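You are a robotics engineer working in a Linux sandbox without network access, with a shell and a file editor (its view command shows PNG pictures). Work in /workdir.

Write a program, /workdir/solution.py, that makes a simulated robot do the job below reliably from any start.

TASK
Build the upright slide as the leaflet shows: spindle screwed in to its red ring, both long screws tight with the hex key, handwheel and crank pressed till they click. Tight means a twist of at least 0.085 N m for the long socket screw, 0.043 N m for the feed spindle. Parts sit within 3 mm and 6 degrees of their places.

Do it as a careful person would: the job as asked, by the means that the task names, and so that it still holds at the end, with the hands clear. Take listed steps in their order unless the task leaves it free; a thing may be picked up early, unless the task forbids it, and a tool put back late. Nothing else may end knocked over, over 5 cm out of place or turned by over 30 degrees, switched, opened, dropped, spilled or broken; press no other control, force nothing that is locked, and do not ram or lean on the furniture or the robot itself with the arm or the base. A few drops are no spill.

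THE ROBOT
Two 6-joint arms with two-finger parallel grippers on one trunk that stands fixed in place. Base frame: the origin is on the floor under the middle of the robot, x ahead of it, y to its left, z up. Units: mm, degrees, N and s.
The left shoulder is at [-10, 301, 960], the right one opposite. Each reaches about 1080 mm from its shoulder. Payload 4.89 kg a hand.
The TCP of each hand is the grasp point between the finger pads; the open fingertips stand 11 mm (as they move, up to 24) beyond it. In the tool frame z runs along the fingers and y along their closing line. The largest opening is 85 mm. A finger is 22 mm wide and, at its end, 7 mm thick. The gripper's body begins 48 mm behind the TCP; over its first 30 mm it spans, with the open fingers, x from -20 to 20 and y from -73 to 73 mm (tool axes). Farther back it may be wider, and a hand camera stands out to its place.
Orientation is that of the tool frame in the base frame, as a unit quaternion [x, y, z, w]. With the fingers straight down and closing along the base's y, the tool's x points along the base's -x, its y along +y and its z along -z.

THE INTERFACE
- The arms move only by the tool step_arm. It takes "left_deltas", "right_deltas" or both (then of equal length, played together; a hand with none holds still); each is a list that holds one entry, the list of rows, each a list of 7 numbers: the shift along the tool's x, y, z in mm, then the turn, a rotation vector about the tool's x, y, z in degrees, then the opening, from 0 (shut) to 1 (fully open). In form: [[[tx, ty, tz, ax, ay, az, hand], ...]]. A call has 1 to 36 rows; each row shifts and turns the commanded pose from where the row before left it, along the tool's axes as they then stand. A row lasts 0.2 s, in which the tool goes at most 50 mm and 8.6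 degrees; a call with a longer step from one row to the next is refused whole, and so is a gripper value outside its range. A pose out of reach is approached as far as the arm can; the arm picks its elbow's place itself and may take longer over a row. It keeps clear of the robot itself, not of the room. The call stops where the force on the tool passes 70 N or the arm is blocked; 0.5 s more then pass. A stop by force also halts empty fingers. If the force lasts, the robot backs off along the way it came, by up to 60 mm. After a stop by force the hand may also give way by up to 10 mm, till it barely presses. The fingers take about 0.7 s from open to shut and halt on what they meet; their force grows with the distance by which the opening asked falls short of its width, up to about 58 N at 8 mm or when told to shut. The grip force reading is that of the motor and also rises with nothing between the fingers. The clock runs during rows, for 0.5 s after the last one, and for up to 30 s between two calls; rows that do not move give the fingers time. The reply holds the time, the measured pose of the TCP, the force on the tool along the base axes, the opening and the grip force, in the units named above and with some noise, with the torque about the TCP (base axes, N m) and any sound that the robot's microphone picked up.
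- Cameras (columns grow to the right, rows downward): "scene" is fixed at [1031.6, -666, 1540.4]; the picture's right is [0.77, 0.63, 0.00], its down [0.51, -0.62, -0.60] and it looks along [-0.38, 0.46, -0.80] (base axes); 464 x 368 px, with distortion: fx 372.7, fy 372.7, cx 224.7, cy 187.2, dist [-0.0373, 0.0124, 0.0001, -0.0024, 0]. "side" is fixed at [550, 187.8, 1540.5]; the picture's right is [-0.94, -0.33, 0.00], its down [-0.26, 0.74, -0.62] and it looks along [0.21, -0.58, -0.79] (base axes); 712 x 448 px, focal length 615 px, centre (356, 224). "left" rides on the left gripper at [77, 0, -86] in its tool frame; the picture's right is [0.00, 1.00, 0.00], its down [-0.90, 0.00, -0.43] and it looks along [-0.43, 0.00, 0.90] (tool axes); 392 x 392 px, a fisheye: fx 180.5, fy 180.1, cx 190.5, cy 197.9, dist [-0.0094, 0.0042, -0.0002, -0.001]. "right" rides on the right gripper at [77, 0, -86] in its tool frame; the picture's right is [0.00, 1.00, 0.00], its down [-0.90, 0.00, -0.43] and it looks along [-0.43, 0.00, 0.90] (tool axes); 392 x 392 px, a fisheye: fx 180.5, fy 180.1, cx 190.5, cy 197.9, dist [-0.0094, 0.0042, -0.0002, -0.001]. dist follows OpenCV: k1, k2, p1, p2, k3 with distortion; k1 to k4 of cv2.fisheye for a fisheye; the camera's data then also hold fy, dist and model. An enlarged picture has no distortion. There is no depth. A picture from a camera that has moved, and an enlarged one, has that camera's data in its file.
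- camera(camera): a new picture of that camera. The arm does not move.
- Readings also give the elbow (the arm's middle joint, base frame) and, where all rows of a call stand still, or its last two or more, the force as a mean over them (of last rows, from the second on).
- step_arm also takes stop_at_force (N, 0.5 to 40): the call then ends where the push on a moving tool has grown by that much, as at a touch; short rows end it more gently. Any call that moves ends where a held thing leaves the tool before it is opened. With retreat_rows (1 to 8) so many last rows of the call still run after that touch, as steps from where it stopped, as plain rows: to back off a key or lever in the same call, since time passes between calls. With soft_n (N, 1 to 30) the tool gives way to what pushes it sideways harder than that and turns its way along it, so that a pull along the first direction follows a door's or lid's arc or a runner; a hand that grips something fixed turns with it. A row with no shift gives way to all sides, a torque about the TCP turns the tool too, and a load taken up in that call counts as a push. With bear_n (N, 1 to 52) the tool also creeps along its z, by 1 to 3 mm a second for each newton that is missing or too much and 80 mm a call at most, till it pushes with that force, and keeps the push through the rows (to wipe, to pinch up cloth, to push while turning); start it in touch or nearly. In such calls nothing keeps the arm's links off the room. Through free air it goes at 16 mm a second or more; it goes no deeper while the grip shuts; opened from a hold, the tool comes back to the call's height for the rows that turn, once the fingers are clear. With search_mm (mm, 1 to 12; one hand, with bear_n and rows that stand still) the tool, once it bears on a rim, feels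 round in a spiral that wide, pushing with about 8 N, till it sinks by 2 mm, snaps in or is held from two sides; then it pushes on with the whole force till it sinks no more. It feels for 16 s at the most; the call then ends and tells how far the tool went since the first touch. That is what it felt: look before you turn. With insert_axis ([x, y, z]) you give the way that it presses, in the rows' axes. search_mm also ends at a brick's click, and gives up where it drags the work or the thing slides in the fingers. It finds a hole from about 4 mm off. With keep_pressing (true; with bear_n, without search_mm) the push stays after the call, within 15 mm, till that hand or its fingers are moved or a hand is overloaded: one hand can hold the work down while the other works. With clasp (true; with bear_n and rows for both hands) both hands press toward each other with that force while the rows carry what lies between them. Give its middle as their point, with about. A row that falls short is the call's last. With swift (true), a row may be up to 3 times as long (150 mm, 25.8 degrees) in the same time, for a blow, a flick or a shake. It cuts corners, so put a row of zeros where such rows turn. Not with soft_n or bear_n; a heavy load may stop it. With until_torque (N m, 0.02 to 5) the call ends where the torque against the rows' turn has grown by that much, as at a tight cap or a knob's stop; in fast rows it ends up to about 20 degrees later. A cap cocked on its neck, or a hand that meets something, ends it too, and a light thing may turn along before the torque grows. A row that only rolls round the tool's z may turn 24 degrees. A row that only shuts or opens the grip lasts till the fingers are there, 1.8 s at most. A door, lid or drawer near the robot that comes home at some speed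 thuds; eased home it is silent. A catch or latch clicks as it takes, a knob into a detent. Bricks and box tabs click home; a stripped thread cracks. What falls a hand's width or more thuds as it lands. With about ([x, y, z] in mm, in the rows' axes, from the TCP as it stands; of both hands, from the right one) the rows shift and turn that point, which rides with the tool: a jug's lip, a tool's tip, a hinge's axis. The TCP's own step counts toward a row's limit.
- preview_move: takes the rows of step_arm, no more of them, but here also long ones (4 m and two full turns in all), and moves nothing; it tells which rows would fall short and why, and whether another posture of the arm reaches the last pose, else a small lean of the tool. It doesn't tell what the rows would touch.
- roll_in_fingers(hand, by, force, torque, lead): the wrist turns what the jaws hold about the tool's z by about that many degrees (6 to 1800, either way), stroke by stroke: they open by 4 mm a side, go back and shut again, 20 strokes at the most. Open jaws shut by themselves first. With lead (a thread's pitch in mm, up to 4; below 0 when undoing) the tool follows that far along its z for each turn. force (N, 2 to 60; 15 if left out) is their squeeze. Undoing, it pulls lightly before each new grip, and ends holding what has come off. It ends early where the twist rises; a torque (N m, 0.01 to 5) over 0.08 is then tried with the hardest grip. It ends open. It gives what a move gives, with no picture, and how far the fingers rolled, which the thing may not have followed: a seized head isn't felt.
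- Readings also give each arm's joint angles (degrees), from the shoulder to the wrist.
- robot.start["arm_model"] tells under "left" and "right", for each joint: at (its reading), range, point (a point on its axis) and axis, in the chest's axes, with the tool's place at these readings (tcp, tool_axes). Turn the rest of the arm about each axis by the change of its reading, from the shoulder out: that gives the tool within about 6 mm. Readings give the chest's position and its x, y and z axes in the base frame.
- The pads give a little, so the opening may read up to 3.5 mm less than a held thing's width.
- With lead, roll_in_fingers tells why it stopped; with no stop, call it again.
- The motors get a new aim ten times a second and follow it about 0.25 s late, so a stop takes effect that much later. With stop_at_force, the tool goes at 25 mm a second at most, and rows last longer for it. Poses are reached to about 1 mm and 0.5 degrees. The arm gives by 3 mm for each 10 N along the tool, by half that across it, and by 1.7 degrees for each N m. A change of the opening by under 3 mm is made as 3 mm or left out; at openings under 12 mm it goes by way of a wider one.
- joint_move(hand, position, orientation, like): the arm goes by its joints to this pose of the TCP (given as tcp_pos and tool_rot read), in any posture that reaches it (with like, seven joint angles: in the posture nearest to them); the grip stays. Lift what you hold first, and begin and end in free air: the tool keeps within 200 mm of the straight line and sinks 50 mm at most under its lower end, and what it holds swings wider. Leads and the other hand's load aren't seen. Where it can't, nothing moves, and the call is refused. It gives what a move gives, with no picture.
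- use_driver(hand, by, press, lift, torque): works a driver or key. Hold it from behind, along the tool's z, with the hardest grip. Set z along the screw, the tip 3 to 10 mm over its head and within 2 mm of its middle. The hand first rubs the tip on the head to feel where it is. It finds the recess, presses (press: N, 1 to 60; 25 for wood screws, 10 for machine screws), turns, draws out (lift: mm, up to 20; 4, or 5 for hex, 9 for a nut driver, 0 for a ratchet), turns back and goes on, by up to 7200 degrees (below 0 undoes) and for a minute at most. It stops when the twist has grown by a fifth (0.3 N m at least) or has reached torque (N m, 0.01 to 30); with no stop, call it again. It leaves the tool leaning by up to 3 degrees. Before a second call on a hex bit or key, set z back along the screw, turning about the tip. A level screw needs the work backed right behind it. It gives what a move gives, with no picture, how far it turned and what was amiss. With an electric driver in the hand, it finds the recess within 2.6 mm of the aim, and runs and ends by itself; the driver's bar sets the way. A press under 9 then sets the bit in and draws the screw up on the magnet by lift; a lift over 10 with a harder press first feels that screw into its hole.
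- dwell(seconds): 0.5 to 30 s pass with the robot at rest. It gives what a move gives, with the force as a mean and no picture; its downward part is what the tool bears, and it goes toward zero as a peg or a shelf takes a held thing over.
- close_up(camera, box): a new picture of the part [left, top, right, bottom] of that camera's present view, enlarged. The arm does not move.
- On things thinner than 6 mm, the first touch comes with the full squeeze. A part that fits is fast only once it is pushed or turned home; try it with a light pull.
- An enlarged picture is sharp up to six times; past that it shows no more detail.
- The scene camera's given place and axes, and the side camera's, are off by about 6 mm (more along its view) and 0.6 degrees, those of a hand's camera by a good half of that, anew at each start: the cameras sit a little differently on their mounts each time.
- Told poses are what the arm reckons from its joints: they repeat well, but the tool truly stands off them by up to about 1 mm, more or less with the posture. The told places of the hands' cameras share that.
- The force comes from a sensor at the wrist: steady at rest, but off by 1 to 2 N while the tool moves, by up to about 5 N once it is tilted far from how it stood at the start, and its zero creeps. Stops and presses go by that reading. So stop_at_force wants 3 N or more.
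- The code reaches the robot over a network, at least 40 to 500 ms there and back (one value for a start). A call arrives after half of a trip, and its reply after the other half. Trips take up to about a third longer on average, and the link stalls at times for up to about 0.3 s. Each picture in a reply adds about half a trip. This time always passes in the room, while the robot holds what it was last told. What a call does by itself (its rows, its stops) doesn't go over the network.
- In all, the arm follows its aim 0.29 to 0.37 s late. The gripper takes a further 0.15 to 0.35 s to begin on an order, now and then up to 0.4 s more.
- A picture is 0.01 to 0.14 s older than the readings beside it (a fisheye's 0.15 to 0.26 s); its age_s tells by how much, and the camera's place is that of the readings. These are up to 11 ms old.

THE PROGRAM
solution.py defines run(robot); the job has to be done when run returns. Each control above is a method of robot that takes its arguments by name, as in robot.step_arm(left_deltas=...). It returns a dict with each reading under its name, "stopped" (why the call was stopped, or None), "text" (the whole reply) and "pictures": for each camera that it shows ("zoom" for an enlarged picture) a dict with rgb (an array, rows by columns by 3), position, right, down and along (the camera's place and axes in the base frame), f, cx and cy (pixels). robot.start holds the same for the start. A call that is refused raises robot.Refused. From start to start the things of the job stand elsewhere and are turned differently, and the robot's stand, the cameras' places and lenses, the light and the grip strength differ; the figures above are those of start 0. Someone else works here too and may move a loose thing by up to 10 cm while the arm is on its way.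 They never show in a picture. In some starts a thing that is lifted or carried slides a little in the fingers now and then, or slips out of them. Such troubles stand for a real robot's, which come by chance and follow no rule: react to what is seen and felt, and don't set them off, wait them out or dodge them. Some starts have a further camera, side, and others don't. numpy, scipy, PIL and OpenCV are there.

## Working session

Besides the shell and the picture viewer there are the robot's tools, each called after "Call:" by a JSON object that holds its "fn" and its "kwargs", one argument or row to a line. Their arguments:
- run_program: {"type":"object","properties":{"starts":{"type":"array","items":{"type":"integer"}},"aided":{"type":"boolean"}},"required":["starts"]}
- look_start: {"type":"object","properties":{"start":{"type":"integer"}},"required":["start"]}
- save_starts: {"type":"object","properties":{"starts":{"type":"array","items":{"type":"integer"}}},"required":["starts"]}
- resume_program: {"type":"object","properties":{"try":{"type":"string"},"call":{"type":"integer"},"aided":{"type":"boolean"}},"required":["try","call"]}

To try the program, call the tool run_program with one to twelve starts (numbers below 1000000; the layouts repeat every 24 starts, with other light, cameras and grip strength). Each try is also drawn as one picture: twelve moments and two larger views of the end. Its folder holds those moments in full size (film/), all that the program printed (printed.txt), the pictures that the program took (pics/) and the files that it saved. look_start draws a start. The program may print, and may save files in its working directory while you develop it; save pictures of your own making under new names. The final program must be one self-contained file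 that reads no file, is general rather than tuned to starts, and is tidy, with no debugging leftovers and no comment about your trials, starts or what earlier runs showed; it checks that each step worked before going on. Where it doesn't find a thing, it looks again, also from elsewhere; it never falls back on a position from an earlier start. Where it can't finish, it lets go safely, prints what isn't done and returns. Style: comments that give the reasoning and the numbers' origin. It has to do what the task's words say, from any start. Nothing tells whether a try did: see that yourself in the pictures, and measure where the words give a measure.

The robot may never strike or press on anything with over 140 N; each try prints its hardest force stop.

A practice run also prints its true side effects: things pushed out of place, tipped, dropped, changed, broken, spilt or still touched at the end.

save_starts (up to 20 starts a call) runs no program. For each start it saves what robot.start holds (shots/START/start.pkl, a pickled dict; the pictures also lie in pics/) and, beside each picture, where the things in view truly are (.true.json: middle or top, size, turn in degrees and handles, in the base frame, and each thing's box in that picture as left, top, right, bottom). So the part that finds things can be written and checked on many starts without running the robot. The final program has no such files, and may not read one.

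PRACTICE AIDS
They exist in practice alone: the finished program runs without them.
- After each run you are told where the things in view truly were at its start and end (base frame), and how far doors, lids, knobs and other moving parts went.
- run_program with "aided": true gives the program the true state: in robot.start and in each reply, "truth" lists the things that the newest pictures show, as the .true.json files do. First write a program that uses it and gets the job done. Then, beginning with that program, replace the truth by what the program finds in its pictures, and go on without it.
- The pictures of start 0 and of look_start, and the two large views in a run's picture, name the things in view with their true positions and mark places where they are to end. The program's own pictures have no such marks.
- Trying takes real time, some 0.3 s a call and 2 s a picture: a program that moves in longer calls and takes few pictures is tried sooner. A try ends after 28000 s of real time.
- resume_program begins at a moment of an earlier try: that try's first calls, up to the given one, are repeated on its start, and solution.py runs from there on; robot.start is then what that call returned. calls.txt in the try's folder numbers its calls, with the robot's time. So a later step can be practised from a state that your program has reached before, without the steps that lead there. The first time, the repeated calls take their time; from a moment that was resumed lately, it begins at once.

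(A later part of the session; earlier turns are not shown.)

```bash
cd /workdir && ls -la && cat p1_shapes.py
```

```text
total 128
drwxr-xr-x  7 agent agent  4096 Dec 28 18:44 .
drwxr-xr-x 22 root  root   4096 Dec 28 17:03 ..
-rw-r--r--  1 agent agent  2506 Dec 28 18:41 a1.py
-rw-r--r--  1 agent agent  2135 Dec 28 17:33 an1.py
-rw-r--r--  1 agent agent   869 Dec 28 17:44 an2.py
-rw-r--r--  1 agent agent  5434 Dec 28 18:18 base.py
-rw-r--r--  1 agent agent  2104 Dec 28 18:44 d1.py
-rw-r--r--  1 agent agent  1128 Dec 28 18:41 dv.py
-rw-r--r--  1 agent agent  1570 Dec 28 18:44 fake.py
-rwxr-xr-x  1 agent agent    44 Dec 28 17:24 mk.sh
-rw-r--r--  1 agent agent 10082 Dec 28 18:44 p1_shapes.py
-rw-r--r--  1 agent agent  8334 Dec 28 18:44 p2_vision.py
-rw-r--r--  1 agent agent   738 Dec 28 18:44 p3_bench.py
-rw-r--r--  1 agent agent 16467 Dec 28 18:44 p4_hand.py
drwxr-xr-x  2 agent agent  4096 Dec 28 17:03 pics
drwxr-xr-x 23 agent agent  4096 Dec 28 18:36 runs
drwxr-xr-x 26 agent agent  4096 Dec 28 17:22 shots
-rw-r--r--  1 agent agent  6001 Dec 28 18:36 solution.py
drwxr-xr-x  3 agent agent  4096 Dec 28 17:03 start0
-rw-r--r--  1 agent agent   567 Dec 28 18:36 t1.py
drwxr-xr-x  2 agent agent  4096 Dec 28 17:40 tmp
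-rw-r--r--  1 agent agent  3860 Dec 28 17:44 tools.py
"""Builds the upright slide of the leaflet with one arm and its hand camera.

The program finds the bench by its bolted racks, calibrates the hand camera on the columns
that stand there and surveys the loose parts.  Each part is then measured from straight above,
picked up, measured again in the fingers, and lowered onto its freshly measured seat until it
is felt to rest at the right height.

Units are mm, degrees and N.  Poses are 4x4 matrices, in the base frame unless said otherwise.
"""
import functools
import itertools
from collections import namedtuple

import cv2
import numpy as np
from scipy import ndimage
from scipy.optimize import least_squares
from scipy.spatial.transform import Rotation


class Setback(Exception):
    """A step did not work out; it may be tried again."""


class Dropped(Setback):
    """The part has left the fingers."""


# ------------------------------------------------------------------------------------ poses

X, Y, Z = np.eye(3)


def shift(vector):
    pose = np.eye(4)
    pose[:3, 3] = vector
    return pose


def turn(axis, degrees, pivot=(0, 0, 0)):
    pose = np.eye(4)
    pose[:3, :3] = cv2.Rodrigues(np.radians(degrees) * np.asarray(axis, float))[0]
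    pose[:3, 3] = pivot - pose[:3, :3] @ pivot
    return pose


def upright(position, yaw=0.0):
    return shift(position) @ turn(Z, yaw)


def tool_pose(position, yaw, lean=0.0):
    """Fingers down and closing across `yaw`; a lean tips them toward that direction."""
    return upright(position, yaw) @ turn(Y, 180 - lean)


def moved_to(pose, position):
    return shift(position - pose[:3, 3]) @ pose


def carry(pose, points):
    return np.asarray(points, float) @ pose[:3, :3].T + pose[:3, 3]


def inverse(pose):
    return np.linalg.inv(pose)


def length(vectors):
    return np.linalg.norm(vectors, axis=-1)


def heading(vector):
    return np.degrees(np.arctan2(vector[1], vector[0]))


def wrapped(degrees):
    return (degrees + 180) % 360 - 180


def rotation_between(start, end):
    """The rotation vector from one pose to another, in the first one's axes."""
    return Rotation.from_matrix(start[:3, :3].T @ end[:3, :3]).as_rotvec(degrees=True)


# ----------------------------------------------------------------------------------- shapes

class Shape:
    """Boxes and turned bodies, for distances, and their edges, for matching with pictures."""

    def __init__(self):
        self.middles, self.halves, self.is_round = [], [], []
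        self.low, self.high = np.full(3, np.inf), np.full(3, -np.inf)
        self.circles, self.lines, self.barrels = [], [], []

    def solid(self, xs, ys, zs, is_round=False):
        low, high = np.sort(np.array([xs, ys, zs], float)).T
        self.low, self.high = np.minimum(self.low, low), np.maximum(self.high, high)
        self.middles.append((low + high) / 2)
        self.halves.append((high - low) / 2)
        self.is_round.append(is_round)
        return self

    def box(self, xs, ys, zs, chamfer=0.0):
        """A block with its edges; the chamfer runs round its top."""
        def outline(inset, z):
            return [np.array([xs[i] + inset * (1 - 2 * i), ys[j] + inset * (1 - 2 * j), z])
                    for i, j in ((0, 0), (1, 0), (1, 1), (0, 1))]
        loops = [outline(0, zs[0]), outline(0, zs[1] - chamfer)]
        self.lines += zip(*loops)
        for loop in loops + [outline(chamfer, zs[1])] * (chamfer > 0):
            self.lines += zip(loop, loop[1:] + loop[:1])
        return self.solid(xs, ys, zs)

    def turned(self, *profile):
        """A body of revolution about z from its (radius, height) profile, bottom to top."""
        self.circles += [(np.array([0.0, 0.0, z]), radius) for radius, z in profile]
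        for (r0, z0), (r1, z1) in zip(profile, profile[1:]):
            radius = min(r0, r1)
            if z1 > z0:
                self.solid((-radius, radius), (-radius, radius), (z0, z1), is_round=True)
                self.barrels += [(radius, z0, z1)] * (r0 == r1)
        return self

    def holes(self, xs, z, *radii):
        """The mouths of holes along the x axis: each has a circle for its bore and its chamfer."""
        self.circles += [(np.array([x, 0.0, z]), radius) for x in xs for radius in radii]
        return self

    def distance(self, points):
        """The signed distance of points, given in the shape's frame, from its surface."""
        halves, is_round = np.array(self.halves), np.array(self.is_round)
        offset = abs(points[..., None, :] - np.array(self.middles))
        beyond = offset - halves
        radial = np.hypot(offset[..., 0], offset[..., 1]) - halves[:, 0]
        beyond[..., 0] = np.where(is_round, radial, beyond[..., 0])
        beyond[..., 1] = np.where(is_round, -np.inf, beyond[..., 1])
        return (length(np.maximum(beyond, 0)) + np.minimum(beyond.max(-1), 0)).min(-1)

    def surface(self, spacing):
        """Points spread over the outside of every solid."""
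        points = []
        for middle, half, is_round in zip(self.middles, self.halves, self.is_round):
            axes = [np.linspace(-1, 1, int(np.ceil(2 * h / spacing)) + 1) for h in half]
            grid = np.stack(np.meshgrid(*axes), -1).reshape(-1, 3)
            grid = grid[abs(grid).max(1) == 1]
            if is_round:
                grid[:, :2] /= np.maximum(1, length(grid[:, :2]))[:, None]
            points.append(middle + grid * half)
        return np.vstack(points)

    def edges(self, eye, spacing):
        """Points on all edges and on the outlines seen from `eye`, with their tangents."""
        lines, points, tangents = list(self.lines), [], []
        for radius, z0, z1 in self.barrels:
            if length(eye[:2]) > radius:
                for side in (-1, 1):
                    angle = np.arctan2(eye[1], eye[0]) + side * np.arccos(radius / length(eye[:2]))
                    base = radius * np.array([np.cos(angle), np.sin(angle), 0])
                    lines.append((base + z0 * Z, base + z1 * Z))
        for start, end in lines:
            count = max(1, int(length(end - start) / spacing))
            points.append(start + np.outer((np.arange(count) + 0.5) / count, end - start))
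            tangents.append(np.tile((end - start) / length(end - start), (count, 1)))
        for middle, radius in self.circles:
            # Small circles get more than their share of points: they mark where parts mate.
            count = 4 * max(8, int(np.pi * radius / spacing / 2))
            angles = np.arange(count) * 2 * np.pi / count
            outward = np.outer(np.cos(angles), X) + np.outer(np.sin(angles), Y)
            points.append(middle + radius * outward)
            tangents.append(np.cross(Z, outward))
        return np.vstack(points), np.vstack(tangents)


class Thing:
    """A shape at a pose."""

    def __init__(self, shape, pose, name=""):
        self.shape, self.pose, self.name = shape, pose, name

    @property
    def position(self):
        return self.pose[:3, 3]

    @property
    def middle(self):
        return carry(self.pose, (self.shape.low + self.shape.high) / 2)

    def corners(self):
        return carry(self.pose, list(itertools.product(*zip(self.shape.low, self.shape.high))))

    def distance(self, points, within=np.inf):
        """Signed distances; those of `within` and more are not worked out."""
        local = carry(inverse(self.pose), points)
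        near = ((local > self.shape.low - within) & (local < self.shape.high + within)).all(-1)
        result = np.full(near.shape, float(within))
        if near.any():
            result[near] = self.shape.distance(local[near])
        return result


def in_sight(points, eye, things):
    """Which points are not hidden from the eye by any of the things."""
    rays = eye - points
    # Fine steps near the point catch its own part; later ones are finer than a finger is thick.
    steps = np.concatenate([[0.7, 1.5, 2.5, 4], np.arange(6, min(length(rays).min() - 30, 220), 4)])
    samples = points[:, None] + (rays / length(rays)[:, None])[:, None] * steps[:, None]
    seen = np.ones(len(points), bool)
    for thing in things:
        seen[seen] = (thing.distance(samples[seen], within=1) > -0.1).all(1)
    return seen


# The parts, as measured in enlarged pictures.  Each stands on its origin as it does in the
# finished slide, with x along the line of the columns and the label and the slots toward -y.
COLUMN_OFFSET = 24.0
CRANK_OFFSET = 19.0
BOTH_COLUMNS = (-COLUMN_OFFSET, COLUMN_OFFSET)
SHAPES = {
    "foot": Shape().box((-58, 58), (-38, 38), (0, 22), 0.9).holes(BOTH_COLUMNS, 22, 7.1, 8.15),
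    "column": Shape().turned((6.5, 0), (7, 0.5), (7, 99.5), (6.5, 100)).holes([0], 100, 3.2, 4.1),
    "buffer ring": Shape().turned((12, 0), (12, 7.8)).holes([0], 8, 7.2, 8.4),
    "table": Shape().box((-38, 38), (-21, 13), (0, 35.8)).holes(BOTH_COLUMNS, 36, 7.15)
                    .turned((9, 36), (9, 41.5), (8.5, 42)).holes([0], 42, 4.35, 5.7),
    "spindle": Shape().turned((4.2, 0), (5, 0.8), (5, 37.5), (9, 37.5), (9, 43.3), (5, 43.5),
                              (5, 75.3), (4, 75.5), (4, 84.1), (3.05, 85)),
    "thrust ring": Shape().turned((10, 0), (10, 6.6), (9.6, 7)).holes([0], 7, 5.1, 6.25),
    "head plate": Shape().box((-38, 38), (-16, 16), (0, 16), 0.8).holes([0], 16, 5.1, 5.9)
                         .holes(BOTH_COLUMNS, 16, 3.3, 4),
    "screw": Shape().turned((2.4, 0), (3, 0.6), (3, 118), (5, 118), (5, 123.5), (4.5, 124))
                    .holes([0], 124, 2.8),
    # The key's handle is rounded, so its outline lies a little inside its top and bottom.
    "key": Shape().turned((2.7, 0), (2.7, 68), (7.5, 68), (7.5, 90))
                  .box((-33.7, 33.7), (-8, 8), (92, 103)).solid((-31, 31), (-5, 5), (90, 106)),
    "collar": Shape().turned((13, 0), (13, 11.8)).holes([0], 12, 5.1, 5.7),
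    "handwheel": Shape().turned((12, 0), (27, 6), (27, 15), (26, 16)).holes([0], 16, 4.05, 4.55)
                        .holes([CRANK_OFFSET], 16, 3.15),
    "crank": Shape().turned((2.4, 0), (3, 0.6), (3, 8), (6.4, 8), (6.4, 34.2), (4.7, 36)),
}
```

```bash
cd /workdir && cat p2_vision.py && cat p3_bench.py
```

```text
# ----------------------------------------------------------------------------------- vision

def camera_pose(data):
    pose = np.eye(4)
    pose[:3] = np.array([data["right"], data["down"], data["along"], data["position"]], float).T
    return pose


def project(lens, pose, points):
    """Pixels of points, for a camera with these lens data at this pose."""
    local = carry(inverse(pose), points)
    off_axis = length(local[..., :2]) + 1e-9
    if lens.get("model") == "fisheye":
        radius = np.arctan2(off_axis, local[..., 2])
    else:
        radius = np.minimum(off_axis / np.maximum(local[..., 2], 1e-6), 20)
    k1, k2 = (lens.get("dist") or (0, 0))[:2]
    scale = radius * (1 + k1 * radius ** 2 + k2 * radius ** 4) / off_axis
    focal = np.array([lens["f"], lens.get("fy", lens["f"])])
    return local[..., :2] * scale[..., None] * focal + [lens["cx"], lens["cy"]]


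def sample(image, pixels):
    """The image at an array of pixels; zero outside it."""
    flat = pixels.reshape(-1, 2).astype(np.float32)
    rows = np.resize(flat, (-(-len(flat) // 1024), 1024, 2))  # OpenCV limits a map's sides
    values = cv2.remap(image, rows, None, cv2.INTER_LINEAR)
    return values.reshape(-1, *image.shape[2:])[:len(flat)].reshape(pixels.shape[:-1] + image.shape[2:])


def smooth(image, sigma):
    return cv2.GaussianBlur(image, (0, 0), sigma)


def edge_map(tone, blur):
    """Edge direction as a doubled angle, about 1 long on any clear edge, light or dark.

    Doubling makes an edge count the same whichever side is brighter, as shiny parts need.
    """
    soft = smooth(tone, blur)
    dx, dy = (cv2.Sobel(soft, cv2.CV_32F, *order, scale=1 / 8) for order in ((1, 0), (0, 1)))
    energy = (dx * dx + dy * dy).sum(-1)
    grain = 3 * np.median(energy) + (0.012 / blur) ** 2
    doubled = np.dstack([(dx * dx - dy * dy).sum(-1), 2 * (dx * dy).sum(-1)])
    return doubled / (0.5 * energy + smooth(energy, 1.5 * blur) + grain)[..., None]


class Picture:
    """A picture with its camera's pose and the things that may block the view."""

    def __init__(self, data, pose=None, tool=None, blockers=()):
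        self.lens, self.tool, self.blockers = data, tool, list(blockers)
        self.pose = camera_pose(data) if pose is None else pose
        # On a log scale, black parts show their edges as well as bright ones do.
        self.tone = np.log(np.asarray(data["rgb"], np.float32) + 8)
        self.edge_maps = {}

    @property
    def eye(self):
        return self.pose[:3, 3]

    def project(self, points):
        return project(self.lens, self.pose, points)

    def holds(self, pixels, margin=3):
        return ((pixels > margin) & (pixels < np.array(self.tone.shape[1::-1]) - 1 - margin)).all(-1)

    def edge_strength(self, pixels, normals, blur):
        """How well the picture shows an edge with this normal at each pixel, up to about 1."""
        if blur not in self.edge_maps:
            self.edge_maps[blur] = edge_map(self.tone, blur)
        nx, ny = normals[..., 0], normals[..., 1]
        doubled = sample(self.edge_maps[blur], pixels)
        return doubled[..., 0] * (nx * nx - ny * ny) + doubled[..., 1] * 2 * nx * ny


# One way in which a thing may be off: a shift along the axis or, with a pivot, a turn about it.
Play = namedtuple("Play", "axis span pivot", defaults=[None])
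Match = namedtuple("Match", "pose quality amounts")


def displaced(pose, plays, amounts):
    for play, amount in zip(plays, amounts):
        step = shift(play.axis * amount) if play.pivot is None else turn(play.axis, amount, play.pivot)
        pose = step @ pose
    return pose


def flat_play(middle, reach, yaw=0.0):
    """The plays of a thing that rests on a level face; turns come first, so the pivot holds."""
    return [Play(Z, yaw, np.array(middle))] * (yaw > 0) + [Play(X, reach), Play(Y, reach)]


class Outline:
    """The edges of a shape that a picture should show, and how they move with its plays."""

    def __init__(self, picture, shape, pose, plays, amounts):
        self.picture, self.start, self.plays = picture, pose, plays
        here = displaced(pose, plays, amounts)
        spacing = length(shape.high - shape.low) / 90
        points, tangents = shape.edges(carry(inverse(here), picture.eye), spacing)
        world = carry(here, points)
        keep = picture.holds(picture.project(world))
        if keep.any():
            keep[keep] = in_sight(world[keep], picture.eye, [Thing(shape, here), *picture.blockers])
        self.points, self.tangents = points[keep], tangents[keep]

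    def at(self, amounts):
        """Pixels, their normals, and the pixels' motion per unit of each play."""
        def pixels(points, change=0):
            return self.picture.project(carry(displaced(self.start, self.plays, amounts + change), points))
        base = pixels(self.points)
        along = pixels(self.points + 0.1 * self.tangents) - base
        normals = along[:, ::-1] * [1, -1] / (length(along)[:, None] + 1e-9)
        motion = [(pixels(self.points, 0.1 * unit) - base) / 0.1 for unit in np.eye(len(amounts))]
        return base, normals, np.stack(motion, -1)


def match(picture, shape, pose, plays):
    """Moves a shape within its plays until its edges lie on the picture's.

    A grid search on blurred edges proposes places, least squares refines each, and the one with
    the greatest share of its edges in the picture wins: that share is the quality.
    """
    spans, nothing = np.array([play.span for play in plays], float), np.zeros(len(plays))
    outline = Outline(picture, shape, pose, plays, nothing)
    if len(outline.points) < 20:
        return Match(pose, 0.0, nothing)
    pixels, normals, motion = outline.at(nothing)
    reach = spans * np.sqrt((motion ** 2).sum(1).mean(0))
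    for blur in (1.5, 2.2, 3.3, 5, 7.5):
        counts = 2 * np.round(reach / (1.3 * blur)).astype(int) + 1
        if counts.prod() < 12000:
            break
    axes = [np.linspace(-span, span, n) if n > 1 else [0.0] for span, n in zip(spans, counts)]
    grid = np.stack(np.meshgrid(*axes, indexing="ij"), -1)
    few = np.random.default_rng(0).permutation(len(pixels))[:160]
    trial = pixels[few] + np.tensordot(grid, motion[few], ([-1], [-1]))
    score = picture.edge_strength(trial, normals[few], blur).mean(-1)
    peaks = score == ndimage.maximum_filter(score, 3)
    results = []
    for amounts in grid[peaks][np.argsort(-score[peaks])[:4]]:
        outline = Outline(picture, shape, pose, plays, amounts)
        if len(outline.points) >= 20:
            results.append(refine(outline, amounts, spans, blur))
    return max(results, key=lambda result: result.quality, default=Match(pose, 0.0, nothing))


def refine(outline, amounts, spans, first_blur):
    """Pulls each edge point toward the nearest strong edge across it, at ever finer blur."""
    picture = outline.picture
    for blur in [blur for blur in (7.5, 5, 3.3, 2.2, 1.5, 1, 1) if blur <= first_blur]:
        offsets = np.linspace(-2.5, 2.5, 21) * blur
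        for _ in range(2):
            pixels, normals, motion = outline.at(amounts)
            across = pixels[:, None] + normals[:, None] * offsets[:, None]
            strength = picture.edge_strength(across, normals[:, None], blur)
            best = (strength * np.exp(-(offsets / blur) ** 2 / 18)).argmax(1)
            miss, height = offsets[best], np.clip(strength.max(1), 0, 1)
            slope, change = np.einsum("ni,nik->nk", normals, motion), np.zeros(len(amounts))
            for _ in range(4):
                weight = height ** 2 / (1 + ((miss - slope @ change) / (0.7 * blur)) ** 2)
                # Errors of the model are shared by its points, so they count as 20 measurements.
                weight *= 20 / len(weight) / blur ** 2
                prior = np.diag((2 / spans) ** 2)
                change = np.linalg.solve(slope.T * weight @ slope + prior,
                                         slope.T * weight @ miss - prior @ amounts)
            amounts = amounts + change
    pixels, normals, _ = outline.at(amounts)
    near = pixels[:, None] + normals[:, None] * np.array([-0.8, 0, 0.8])[:, None]
    quality = np.clip(picture.edge_strength(near, normals[:, None], 1).max(1) / 0.5, 0, 1).mean()
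    return Match(displaced(outline.start, outline.plays, amounts), float(quality), amounts)


# ------------------------------------------------------------------------------------ bench

NOMINAL_BENCH_HEIGHT = 740.0
RACKS = Shape().box((-17, 107), (-17, 17), (0, 40)).box((-17, 107), (51, 85), (0, 40))
ROOM = (Shape().solid((-85, 600), (-590, 690), (-40, 0)), Shape().solid((-600, 600), (-700, -585), (-700, 900)),
        Shape().solid((-1000, -160), (-700, -490), (-700, 900)), Shape().solid((285, 600), (-590, 690), (0, 270)),
        Shape().solid((-25, 240), (160, 250), (0, 115)), Shape().solid((135, 175), (5, 50), (0, 45)))


class Bench:
    def __init__(self):
        self.things = []

    def set_frame(self, frame):
        self.frame = frame
        self.things = [Thing(shape, frame) for shape in (RACKS, *ROOM)]
```

```bash
cd /workdir && cat p4_hand.py
```

```text
# ------------------------------------------------------------------------------------- arms

# Link sizes, worked out from robot.start["arm_model"]: the wrist's offset from the plane of the
# arm, upper arm, forearm, the link between the wrist's bends, and from there to the TCP.
WRIST_OFFSET, UPPER_ARM, FOREARM, WRIST_LINK, TOOL_LENGTH = 134, 425, 392, 100, 242
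LONGEST_SPAN = UPPER_ARM + FOREARM - 2.5
ROLL_LIMIT = 168  # the last joint stops at 175 degrees
FULL_OPENING = 85
NOMINAL_MOUNT = shift([76.6, 0, -85.5]) @ turn(Y, -25.45) @ turn(Z, 90)  # the camera in the tool
ROUTE_MARGIN = 14  # fast moves stray a few mm from their line


def tip_reach(opening):
    """How far the fingertips stand beyond the TCP; they swing back as they open."""
    return np.interp(opening, [0, 12, 25, 42, 64, 85], [22.9, 23.2, 22.7, 21.2, 16.7, 9.7])


@functools.lru_cache(None)
def gripper(opening):
    """The hand's shape in the tool frame, as pictures of it show, and points on its surface."""
    shape, inner, tip = Shape(), opening / 2, tip_reach(opening)
    for side in (-1, 1):
        for half_x, outer, top, bottom in ((11, inner + 7, tip - 6, tip),
                                           (11, inner + 13, tip - 22, tip - 6),
                                           (14, inner + 21, tip - 34, tip - 22),
                                           (20, inner + 32, tip - 50, tip - 34),
                                           (20, 66 + opening / 12, -95, tip - 50)):
            shape.solid((-half_x, half_x), (side * inner, side * outer), (top, bottom))
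    shape.solid((-20, 20), (-42, 42), (-104, -48))  # palm
    shape.solid((-39, 39), (-39, 39), (-170, -100), is_round=True)  # motor
    shape.solid((-55, -30), (-20, 20), (-122, -86))  # junction box
    points = Shape().solid((62, 97), (-16, 16), (-118, -84)).solid((30, 62), (-16, 16), (-135, -110))
    return shape, np.vstack([shape.surface(9), points.surface(9)])  # the camera can't block its view


def between(start, end, long_way=False, step=15.0, step_angle=5.0):
    """Poses from one to another: the hand's lean and its spin about the upright change evenly."""
    def split(pose):
        normal = np.cross(-Z, pose[:3, 2])
        lean = normal / (length(normal) + 1e-12) * np.arctan2(length(normal), -pose[2, 2])
        return lean, heading(-Rotation.from_rotvec(-lean).apply(pose[:3, 0]))
    (lean0, yaw0), (lean1, yaw1) = split(start), split(end)
    spin = wrapped(yaw1 - yaw0)
    spin -= 360 * np.sign(spin) * long_way
    way, angle = end[:3, 3] - start[:3, 3], abs(spin) + np.degrees(length(lean1 - lean0))
    count = int(max(length(way) / step, angle / step_angle)) + 1
    poses = []
    for share in np.arange(1, count + 1) / count:
        pose = tool_pose(start[:3, 3] + share * way, yaw0 + share * spin)
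        pose[:3, :3] = cv2.Rodrigues(lean0 + share * (lean1 - lean0))[0] @ pose[:3, :3]
        poses.append(pose)
    return poses


class Hand:
    """One arm with its gripper and camera."""

    def __init__(self, robot, name, bench):
        self.robot, self.name, self.bench = robot, name, bench
        self.side = 1 if name == "left" else -1
        start = self.reply = robot.start
        self.shoulder = np.add(start["arm_model"][name]["point"][0], start["chest position"])
        self.lens = start["pictures"][name]
        self.mount = NOMINAL_MOUNT
        self.opening = FULL_OPENING  # as last asked for
        self.held, self.hold = None, None  # the part in the fingers and its pose in the tool frame
        self.sounds = []
        self.other = None

    # Readings

    def reading(self, key):
        return self.reply[f"{self.name}_{key}"]

    @property
    def pose(self):
        pose = shift(self.reading("tcp_pos"))
        pose[:3, :3] = Rotation.from_quat(self.reading("tool_rot")).as_matrix()
        return pose

    @property
    def width(self):
        return self.reading("gripper_width")

    # Reach and room

    def posture(self, pose):
        """The last joint's angle and balls (x, y, z, radius) that cover the arm; None out of reach."""
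        axis = pose[:3, 2]
        wrist = pose[:3, 3] - TOOL_LENGTH * axis - self.shoulder
        if length(wrist[:2]) < 2 * WRIST_OFFSET:
            return None
        bearing = np.radians(heading(wrist)) + self.side * np.arcsin(WRIST_OFFSET / length(wrist[:2]))
        outward = np.array([np.cos(bearing), np.sin(bearing), 0])
        leftward = np.array([-outward[1], outward[0], 0])
        link = np.cross(axis, leftward)
        if length(link) < 0.5:  # the wrist would be near its singular posture
            return None
        link /= length(link)
        bend, inward = wrist - WRIST_LINK * link, -self.side * leftward
        span = np.hypot(bend @ outward, bend[2])
        roll = np.degrees(np.arctan2(-link @ pose[:3, 1], -link @ pose[:3, 0]))
        if not 200 < span < LONGEST_SPAN or abs(roll) > ROLL_LIMIT:
            return None
        rise = np.arctan2(bend[2], bend @ outward) + np.arccos(
            (UPPER_ARM ** 2 + span ** 2 - FOREARM ** 2) / (2 * UPPER_ARM * span))
        elbow = UPPER_ARM * (np.cos(rise) * outward + np.sin(rise) * Z)
        hub = bend - WRIST_OFFSET * inward
        limbs = ((138 * inward, elbow + 138 * inward, 60, 9), (elbow + 150 * inward, elbow, 62, 4),
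                 (elbow, hub, 44, 12), (hub - 12 * inward, bend, 44, 5),
                 (bend - 20 * link, wrist, 44, 4), (wrist - 20 * axis, wrist + 90 * axis, 42, 4))
        return roll, np.vstack([np.c_[np.linspace(a, b, count) + self.shoulder, np.full(count, radius)]
                                for a, b, radius, count in limbs])

    def obstacles(self, ignore=()):
        """All that this arm must not touch, the other arm included, each with its bounding box."""
        things = [thing for thing in self.bench.things if thing is not self.held and thing not in ignore]
        other, posture = Shape(), self.other.posture(self.other.pose)
        for *middle, radius in posture[1] if posture else ():
            other.solid(*[(value - radius, value + radius) for value in middle], is_round=True)
        things.append(Thing(Shape().solid((-100, 100), (-75, 75), (-170, 25)), self.other.pose))
        things += [Thing(other, np.eye(4))] * bool(posture)
        corners = np.array([thing.corners() for thing in things])
        return things, corners.min(1), corners.max(1)

    def clearance(self, pose, obstacles, opening=None, load=None, enough=ROUTE_MARGIN):
        """The least gap, up to `enough`, from the arm, hand and load (tool frame points) to anything."""
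        posture = self.posture(pose)
        if posture is None:
            return -np.inf
        balls, (things, lows, highs) = posture[1], obstacles
        points = gripper(round(self.width if opening is None else opening))[1]
        points = carry(pose, points if load is None else np.vstack([points, load]))
        gap = enough
        for spots, radii in ((points, 0 * points[:, 0]), (balls[:, :3], balls[:, 3])):
            reach = radii.max() + enough
            for i in np.flatnonzero(((spots.max(0) + reach > lows) & (spots.min(0) - reach < highs)).all(1)):
                gap = min(gap, (things[i].distance(spots, reach) - radii).min())
        return gap

    def load(self):
        return None if self.held is None else carry(self.hold, self.held.shape.surface(8))

    def raised(self, pose, height):
        """The pose at this height or above, drawn toward the shoulder if the arm's reach needs it."""
        inward = (self.shoulder - pose[:3, 3]) * [1, 1, 0]
        for pull in range(0, 200, 8):
            corner = shift(max(0, height - pose[2, 3]) * Z + pull * inward / length(inward)) @ pose
            if self.posture(corner):
                break
        return corner

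    def route(self, start, goal, opening=None):
        """The lowest clear way as legs of (end pose, whether it spins the long way), or None."""
        obstacles, load = self.obstacles(), self.load()
        ends = [(pose[:3, 3], self.clearance(pose, obstacles, opening, load)) for pose in (start, goal)]
        if ends[1][1] < 1:
            return None

        def is_clear(begin, end, long_way):
            poses = between(begin, end, long_way)
            postures = [self.posture(pose) for pose in poses]
            if None in postures or abs(np.diff([0 if p is None else p[0] for p in postures])).max(initial=0) > 40:
                return False
            # Where the way begins or ends in a tight spot, the gap only has to open up from there.
            return all(self.clearance(pose, obstacles, opening, load) > -1 + min(
                ROUTE_MARGIN, *[gap + 0.1 * length(pose[:3, 3] - spot) for spot, gap in ends])
                for pose in poses)

        hub = tool_pose(self.shoulder + [560, 0, 110], 0)
        hub = turn(Z, heading(start[:3, 3] + goal[:3, 3] - 2 * self.shoulder), self.shoulder) @ hub
        lowest = min(start[2, 3], goal[2, 3])
        ways = [[start, goal]]
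        ways += [[start, self.raised(start, h), self.raised(goal, h), goal] for h in np.arange(lowest + 25, 1100, 25)]
        ways += [[start, self.raised(start, h), hub, self.raised(goal, h), goal] for h in (940, 1000, 1060)]
        for corners in ways:
            legs = []
            for begin, end in zip(corners, corners[1:]):
                if not np.allclose(begin, end):
                    long_way = next((way for way in (False, True) if is_clear(begin, end, way)), None)
                    if long_way is None:
                        break
                    legs.append((end, long_way))
            else:
                return legs
        return None

    # Moving

    def call(self, control, **arguments):
        self.reply = getattr(self.robot, control)(**arguments)
        self.sounds += [line for line in self.reply["text"].splitlines() if line.startswith("heard")]
        if self.held is not None:
            self.held.pose = self.pose @ self.hold
        return self.reply["stopped"]

    def play(self, rows, **options):
        """Runs rows of six numbers; returns why they were stopped, if they were."""
        rows = [[*map(float, row), self.opening / FULL_OPENING] for row in rows]
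        for first in range(0, len(rows), 36):
            stopped = self.call("step_arm", **{f"{self.name}_deltas": [rows[first:first + 36]]}, **options)
            if self.held is not None and self.width < 2:
                self.held = None
                raise Dropped("the part left the fingers")
            if stopped:
                return stopped
        return None

    def follow(self, poses, rest=0, **options):
        """Rows are reckoned from where the tool is read to be, so no error adds up between moves."""
        poses = [self.pose, *poses]
        rows = [np.r_[(inverse(a) @ b)[:3, 3], rotation_between(a, b)] for a, b in zip(poses, poses[1:])]
        return self.play(rows + [np.zeros(6)] * rest, **options)

    def line(self, goal, step=40.0, long_way=False, **options):
        return self.follow(between(self.pose, goal, long_way, step, 8.3), **options)

    def rise(self, distance, step=20.0):
        """Straight up, as far as the arm reaches."""
        poses = [pose for pose in between(self.pose, shift(distance * Z) @ self.pose, step=2) if self.posture(pose)]
        if poses:
            self.line(poses[-1], step)

    def lower(self, distance, force, step=3.0, **options):
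        """Straight down until something pushes back; True if it did."""
        return bool(self.line(shift(-distance * Z) @ self.pose, step, stop_at_force=force, **options))

    def travel(self, goal, opening=None, legs=None, step=40.0):
        """Goes to a pose by a clear way and comes to rest; empty fingers take up `opening` under way."""
        widest = None if opening is None else max(opening, self.width)
        legs = legs or self.route(self.pose, goal, widest)
        if legs is None:
            raise Setback("no clear way for the arm")
        if opening is not None:
            self.opening = opening
        for end, long_way in legs:
            stopped = self.line(end, step, long_way, rest=3 * (end is legs[-1][0]))
            if stopped:
                raise Setback(f"a move was {stopped}")

    def settle(self, goal, point=(0, 0, 0), within=0.25):
        """Works off the joints' play until a point of the tool frame stands where the goal has it.

        Each try ends going down, so that going on downward does not shift the play again.
        """
        for _ in range(4):
            miss = carry(goal, point) - carry(self.pose, point)
            askew = length(rotation_between(self.pose, goal))
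            if length(miss[:2]) < within and abs(miss[2]) < 1.5 and askew < 0.6:
                return
            aim = goal if askew > 0.4 else shift(miss) @ self.pose
            self.follow([*between(self.pose, shift(5 * Z) @ aim), shift(5 * Z) @ aim, shift(2.5 * Z) @ aim, aim], rest=1)

    def set_fingers(self, opening):
        self.opening = opening
        self.play([np.zeros(6)] * 2)

    # Looking

    def snap(self, point, field):
        """An enlarged picture that is at least `field` wide at the point."""
        eye = self.pose @ self.mount
        size = self.lens["rgb"].shape[0]
        box = int(np.clip(self.lens["f"] * field / length(point - eye[:3, 3]), size / 6 + 1, 240))
        left, top = np.clip(project(self.lens, eye, point) - box / 2, 0, size - box).astype(int).tolist()
        data = self.robot.close_up(camera=self.name, box=[left, top, left + box, top + box])["pictures"]["zoom"]
        # The picture's axes have one more decimal than the tool's reading, so they give its turn.
        tool = moved_to(camera_pose(data) @ inverse(NOMINAL_MOUNT), self.pose[:3, 3])
        blockers = [Thing(gripper(max(0, round(self.width - 3)))[0], tool)]
        return Picture(data, tool @ self.mount, tool, blockers)

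    def look(self, point, field, distance=160.0, like=None, bearing=None, tilts=(0, 8, 16, 24, 32, 40)):
        """Pictures a spot from as nearly straight above as the arm allows.

        From there a place doesn't depend on heights, and with the hand turned as it will be
        to work there (`like`), the errors of the arm and the camera's mount largely cancel.
        The view tilts toward the shoulder if it must, or toward `bearing` if that is given.
        """
        like = self.pose if like is None else like
        bearing = heading(self.shoulder - point) if bearing is None else bearing
        turns = [like] + [tool_pose(point, yaw, lean) for lean in (0, -20, 20, -40, 40) for yaw in range(0, 360, 20)]
        options = []
        for tilt, extra, hand in itertools.product(tilts, (0, 40, 90), turns):
            ray = -(upright((0, 0, 0), bearing) @ turn(Y, tilt))[:3, 2]
            camera = hand[:3, :3] @ self.mount[:3]
            if ray @ camera[:, 2] > np.cos(np.radians(38)):
                cost = 6 * tilts.index(tilt) ** 1.3 + extra / 10 + length(rotation_between(like, hand)) / 12
                options.append((cost + 2 * (hand is not like), moved_to(hand, point - (distance + extra) * ray - camera[:, 3])))
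        spots = point + 0.25 * field * np.array([0 * X, X, -X, Y, -Y])
        obstacles, load, opening = self.obstacles(), self.load(), max(self.opening, self.width)
        for _, pose in sorted(options, key=lambda option: option[0]):
            own = [Thing(gripper(round(opening))[0], pose)]
            own += [Thing(self.held.shape, pose @ self.hold)] if self.held else []
            if (self.posture(pose) and in_sight(spots, carry(pose, self.mount[:3, 3]), own).all()
                    and self.clearance(pose, obstacles, opening, load) >= ROUTE_MARGIN - 2):
                legs = self.route(self.pose, pose, opening)
                if legs is not None:
                    self.travel(pose, legs=legs)
                    return self.snap(point, field)
        raise Setback("no place from which to look")

    def park(self):
        """Folds the arm in, as far out of the other's way as the room allows."""
        for bearing in range(15, -75, -15):
            pose = turn(Z, self.side * bearing, self.shoulder) @ tool_pose(self.shoulder + [390, 0, 130], 0)
            if self.clearance(pose, self.obstacles(), enough=50) >= 50:
                legs = self.route(self.pose, pose)
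                if legs is not None:
                    return self.travel(pose, legs=legs)
```

```bash
cd /workdir && cat d1.py && cat fake.py && cat dv.py && cat tools.py && cat mk.sh
```

```text
import pickle
def run(robot):
    T={}
    for t in robot.start['truth']:
        if 'yaw' in t: T[(t['name'],tuple(t['centre']))]=t
    T=[T[k] for k in sorted(T)]
    c=[np.array(t['centre']) for t in T if t['name']=='guide column']
    frame=upright([*c[0][:2],740],np.round(heading(c[1]-c[0])/45)*45)
    bench=Bench(); bench.set_frame(frame)
    for k,x,y in (('column',0,0),('column',45,0),('spindle',90,0),('screw',0,68),('screw',36,68),('key',91,68)):
        bench.things.append(Thing(SHAPES[k],frame@upright([x,y,4],90),k))
    bench.things.append(Thing(Shape().solid((-85,285),(-590,690),(0,42)),frame))
    hands=[Hand(robot,n,bench) for n in ('left','right')]
    hands[0].other,hands[1].other=hands[1],hands[0]
    h=min(hands,key=lambda h:length(h.shoulder-carry(frame,[100,-150,0])))
    h.other.park(); print('parked',h.other.pose[:3,3])
    out=[]
    def keep(tag,p): out.append((tag,p.lens,p.tool,h.width)); 
    keep('racks',h.look(carry(frame,[60,70,40]),330,330))
    for y in (240,0,-230,-450): keep('survey',h.look(carry(frame,[100,y,0]),400,370))
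    P=carry(frame,[22.5,0,104]); out_=heading(P-h.shoulder)
    for yaw,lean,dist,tilt,b in ((0,0,170,0,0),(0,0,260,0,0),(0,0,190,22,180),(0,0,190,22,90),(0,-35,170,28,0),(0,15,170,35,180),(100,0,170,0,0),(-100,0,170,0,0)):
        keep('cal',h.look(P,75,dist,tool_pose(P,out_+yaw,lean),out_+b,(tilt,)))
    names={'slide foot':'foot','red buffer ring':'buffer ring','slide table':'table','thrust ring':'thrust ring','head plate':'head plate','graduated collar':'collar','slide handwheel':'handwheel','crank handle':'crank','blue hex key':'key','long socket screw':'screw','feed spindle':'spindle'}
    for t in T:
        if t['name'] in names:
            P=np.array([*t['centre'][:2],t['foot_top_z'][1]]); k=names[t['name']]
            try: keep((k,t),h.look(P,max(SHAPES[k].high[:2])*2+40,190 if k=='foot' else 160))
            except Setback as e: print(k,e)
    pickle.dump(dict(out=out,frame=frame,T=T,hand=h.name,start={k:v for k,v in robot.start['pictures'].items()}),open('data.pkl','wb'))
    print(h.reply['time'])
"""a kinematic stand-in for the robot, to catch errors before a real run"""
from dv import *
class Fake:
    class Refused(Exception): pass
    def __init__(s,n):
        s.start=pickle.load(open(f'shots/{n}/start.pkl','rb')); s.start['truth']=truth(n); s.r=dict(s.start); s.T={}; s.calls=0
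        for h in ('left','right'):
            T=shift(s.r[h+'_tcp_pos']); T[:3,:3]=Rotation.from_quat(s.r[h+'_tool_rot']).as_matrix(); s.T[h]=T
    def step_arm(s,left_deltas=None,right_deltas=None,**kw):
        s.r=dict(s.r); s.r['stopped']=None; s.calls+=1
        for h,d in (('left',left_deltas),('right',right_deltas)):
            if d:
                assert 1<=len(d[0])<=36
                for r in d[0]:
                    assert length(np.array(r[:3]))<=50 and length(np.array(r[3:6]))<=8.6,r
                    D=shift(r[:3]); D[:3,:3]=Rotation.from_rotvec(r[3:6],degrees=True).as_matrix(); s.T[h]=s.T[h]@D
                s.r['time']+=0.2*len(d[0])+0.7
                s.r[h+'_tcp_pos']=s.T[h][:3,3].tolist(); s.r[h+'_tool_rot']=Rotation.from_matrix(s.T[h][:3,:3]).as_quat().tolist(); s.r[h+'_gripper_width']=r[6]*85
        return s.r
    def close_up(s,camera,box):
        C=s.T[camera]@NOMINAL_MOUNT
        return dict(pictures=dict(zoom=dict(rgb=np.zeros((392,392,3),np.uint8),right=C[:3,0],down=C[:3,1],along=C[:3,2],position=C[:3,3],f=500,cx=196,cy=196)))
if __name__=='__main__':
    exec(open('d1.py').read())
    os.chdir('.')
    for n in map(int,sys.argv[1:]):
        t=time.time(); f=Fake(n); run(f); print(n,'cpu',round(time.time()-t,1),f.calls)
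"""offline helpers: exec the parts, overlays"""
import sys, time, os
import tools
from tools import load, corr, hstack, vstack, gam, save, truth, rackframe, glob, json, pickle, Image
for f in ('p1_shapes.py','p2_vision.py','p3_bench.py','p4_hand.py','p5_job.py'):
    if os.path.exists(f): exec(compile(open(f).read(),f,'exec'))
def overlay(pic,shape,pose,scale=1.5,g=0.7,text=None,crop=False):
    o=Outline(pic,shape,pose,[Play(X,1)],np.zeros(1))
    im=cv2.resize(gam(np.asarray(pic.lens['rgb']),g),None,fx=scale,fy=scale,interpolation=cv2.INTER_CUBIC)
    if len(o.points):
        px,n,_=o.at(np.zeros(1)); st=pic.edge_strength(px,n,1)
        q=(px+0.5)*scale-0.5
        for p,s in zip(q,st):
            cv2.circle(im,tuple(np.round(p).astype(int)),0 if scale<2.5 else 1,(255,255,0) if s>0.25 else (255,0,255),-1)
        if crop:
            lo=np.maximum(q.min(0)-25,0).astype(int); hi=(q.max(0)+25).astype(int); im=im[lo[1]:hi[1],lo[0]:hi[0]].copy()
    if text: cv2.putText(im,text,(3,12),0,0.42,(255,255,255))
    return im
def tile(ims,cols): return vstack([hstack(ims[i:i+cols]) for i in range(0,len(ims),cols)])
import numpy as np, cv2, json, glob, pickle
from PIL import Image
def load(path):
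    d=json.load(open(path.replace('.png','.json')))
    d['rgb']=np.array(Image.open(path).convert('RGB'))
    for k in ('position','right','down','along'): d[k]=np.array(d[k],float)
    return d
def project(c,P):
    P=np.asarray(P,float)-c['position']
    x,y,z=P@c['right'],P@c['down'],P@c['along']
    m=c.get('model')
    if m=='fisheye':
        r=np.hypot(x,y)+1e-9; t=np.arctan2(r,z); k=c['dist']
        td=t*(1+k[0]*t**2+k[1]*t**4+k[2]*t**6+k[3]*t**8)
        a,b=td*x/r,td*y/r
    else:
        z=np.where(z>1e-6,z,1e-6)
        a,b=x/z,y/z
        if m=='radial':
            k1,k2,p1,p2,k3=c['dist']; r2=a*a+b*b; s=1+k1*r2+k2*r2**2+k3*r2**3
            a,b=a*s+2*p1*a*b+p2*(r2+2*a*a), b*s+p1*(r2+2*b*b)+2*p2*a*b
    return np.stack([c['f']*a+c['cx'],c.get('fy',c['f'])*b+c['cy']],-1)
def sample(c,P):
    uv=project(c,P).astype(np.float32)
    h,w=c['rgb'].shape[:2]
    ok=(uv[...,0]>0)&(uv[...,0]<w-1)&(uv[...,1]>0)&(uv[...,1]<h-1)
    return cv2.remap(c['rgb'],uv[...,0],uv[...,1],cv2.INTER_CUBIC),ok
def sheet(files,out,cols=4,scale=1.0,label=True):
    from PIL import ImageDraw
    ims=[Image.open(f).convert('RGB') if isinstance(f,str) else Image.fromarray(f) for f in files]
    ims=[i.resize((int(i.width*scale),int(i.height*scale)),Image.LANCZOS) for i in ims]
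    w=max(i.width for i in ims);h=max(i.height for i in ims)
    W=Image.new('RGB',(w*min(cols,len(ims)),h*((len(ims)+cols-1)//cols)))
    for k,i in enumerate(ims):
        if label and isinstance(files[k],str): ImageDraw.Draw(i).text((3,3),files[k].split('/')[-1],fill='yellow')
        W.paste(i,((k%cols)*w,(k//cols)*h))
    W.save(out)
from scipy.spatial.transform import Rotation as Rot
from scipy.optimize import least_squares
from scipy import ndimage as ndi
def plane(c,ctr,half,s=8,ex=(1,0,0),ey=(0,1,0)):
    hx,hy=(half,half) if np.isscalar(half) else half
    X,Y=np.meshgrid(np.arange(-hx*s,hx*s+1)/s,np.arange(-hy*s,hy*s+1)/s)
    P=np.array(ctr,float)+X[...,None]*np.array(ex,float)+Y[...,None]*np.array(ey,float)
    return sample(c,P)[0]
def grid(im,s,step=5):
    im=im.copy(); h,w=im.shape[:2]; cy,cx=h//2,w//2
    for k in range(-100,101):
        x=int(round(cx+k*step*s)); y=int(round(cy+k*step*s))
        L=14 if k%2==0 else 7
        if 0<=x<w:
            im[:L,x]=(255,255,0); im[-L:,x]=(255,255,0)
            if k%2==0: cv2.putText(im,str(k*step),(x+2,24),0,0.35,(255,255,0))
        if 0<=y<h:
            im[y,:L]=(255,255,0); im[y,-L:]=(255,255,0)
            if k%2==0: cv2.putText(im,str(k*step),(16,y+4),0,0.35,(255,255,0))
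    return im
def corr(c,x=(0.6,-1.2,-6.3,-0.06,-0.11,0.02)):
    c=dict(c); Rc=np.stack([c['right'],c['down'],c['along']],1)
    c['position']=c['position']+Rc@x[:3]; Rc=Rc@Rot.from_rotvec(x[3:],degrees=True).as_matrix()
    c['right'],c['down'],c['along']=Rc.T; return c
def hstack(ims):
    h=max(i.shape[0] for i in ims); return np.hstack([np.pad(i,((0,h-i.shape[0]),(0,0),(0,0))) for i in ims])
def vstack(ims):
    w=max(i.shape[1] for i in ims); return np.vstack([np.pad(i,((0,0),(0,w-i.shape[1]),(0,0))) for i in ims])
def gam(im,g=0.6): return (255*(im/255.)**g).astype(np.uint8)
def save(im,f='tmp/a.png'): Image.fromarray(im).save(f)
def truth(s):
    seen={}
    for f in sorted(glob.glob(f'shots/{s}/pics/*.true.json')):
        for t in json.load(open(f))['things']:
            if 'yaw' in t: seen[(t['name'],tuple(t['centre']))]=t
    return [seen[k] for k in sorted(seen)]
def rackframe(s):
    T=truth(s); c=[np.array(t['centre']) for t in T if t['name']=='guide column']
    ex=(c[1]-c[0]); ex/=np.linalg.norm(ex); ang=np.round(np.degrees(np.arctan2(ex[1],ex[0]))/45)*45
    ex=np.array([np.cos(np.radians(ang)),np.sin(np.radians(ang)),0]); ey=np.array([-ex[1],ex[0],0]); o=c[0].copy(); o[2]=740
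    return o,ex,ey
#!/bin/bash
cat "$@" > /workdir/solution.py
```

```bash
cd /workdir && sed -i 's/k1, k2 = (lens.get("dist") or (0, 0))\[:2\]/k1, k2 = lens.get("dist", (0, 0))[:2]/' p2_vision.py && time python3 fake.py 0 10 18 21
```

```text
parked [ 436.51107225  521.03942759 1090.        ]
81.59999999999998
0 cpu 2.7 32
parked [ 255.1         -82.35009252 1090.        ]
73.99999999999999
10 cpu 2.8 28
parked [ 436.61107225  520.93942759 1090.1       ]
108.2
18 cpu 2.9 36
parked [ 436.81107225  520.93942759 1089.9       ]
78.60000000000001
21 cpu 2.5 26
real	0m11.519s
user	0m11.382s
sys	0m0.203s
```

```bash
cd /workdir && ./mk.sh p1_shapes.py p2_vision.py p3_bench.py p4_hand.py d1.py
```

```text
(no output)
```

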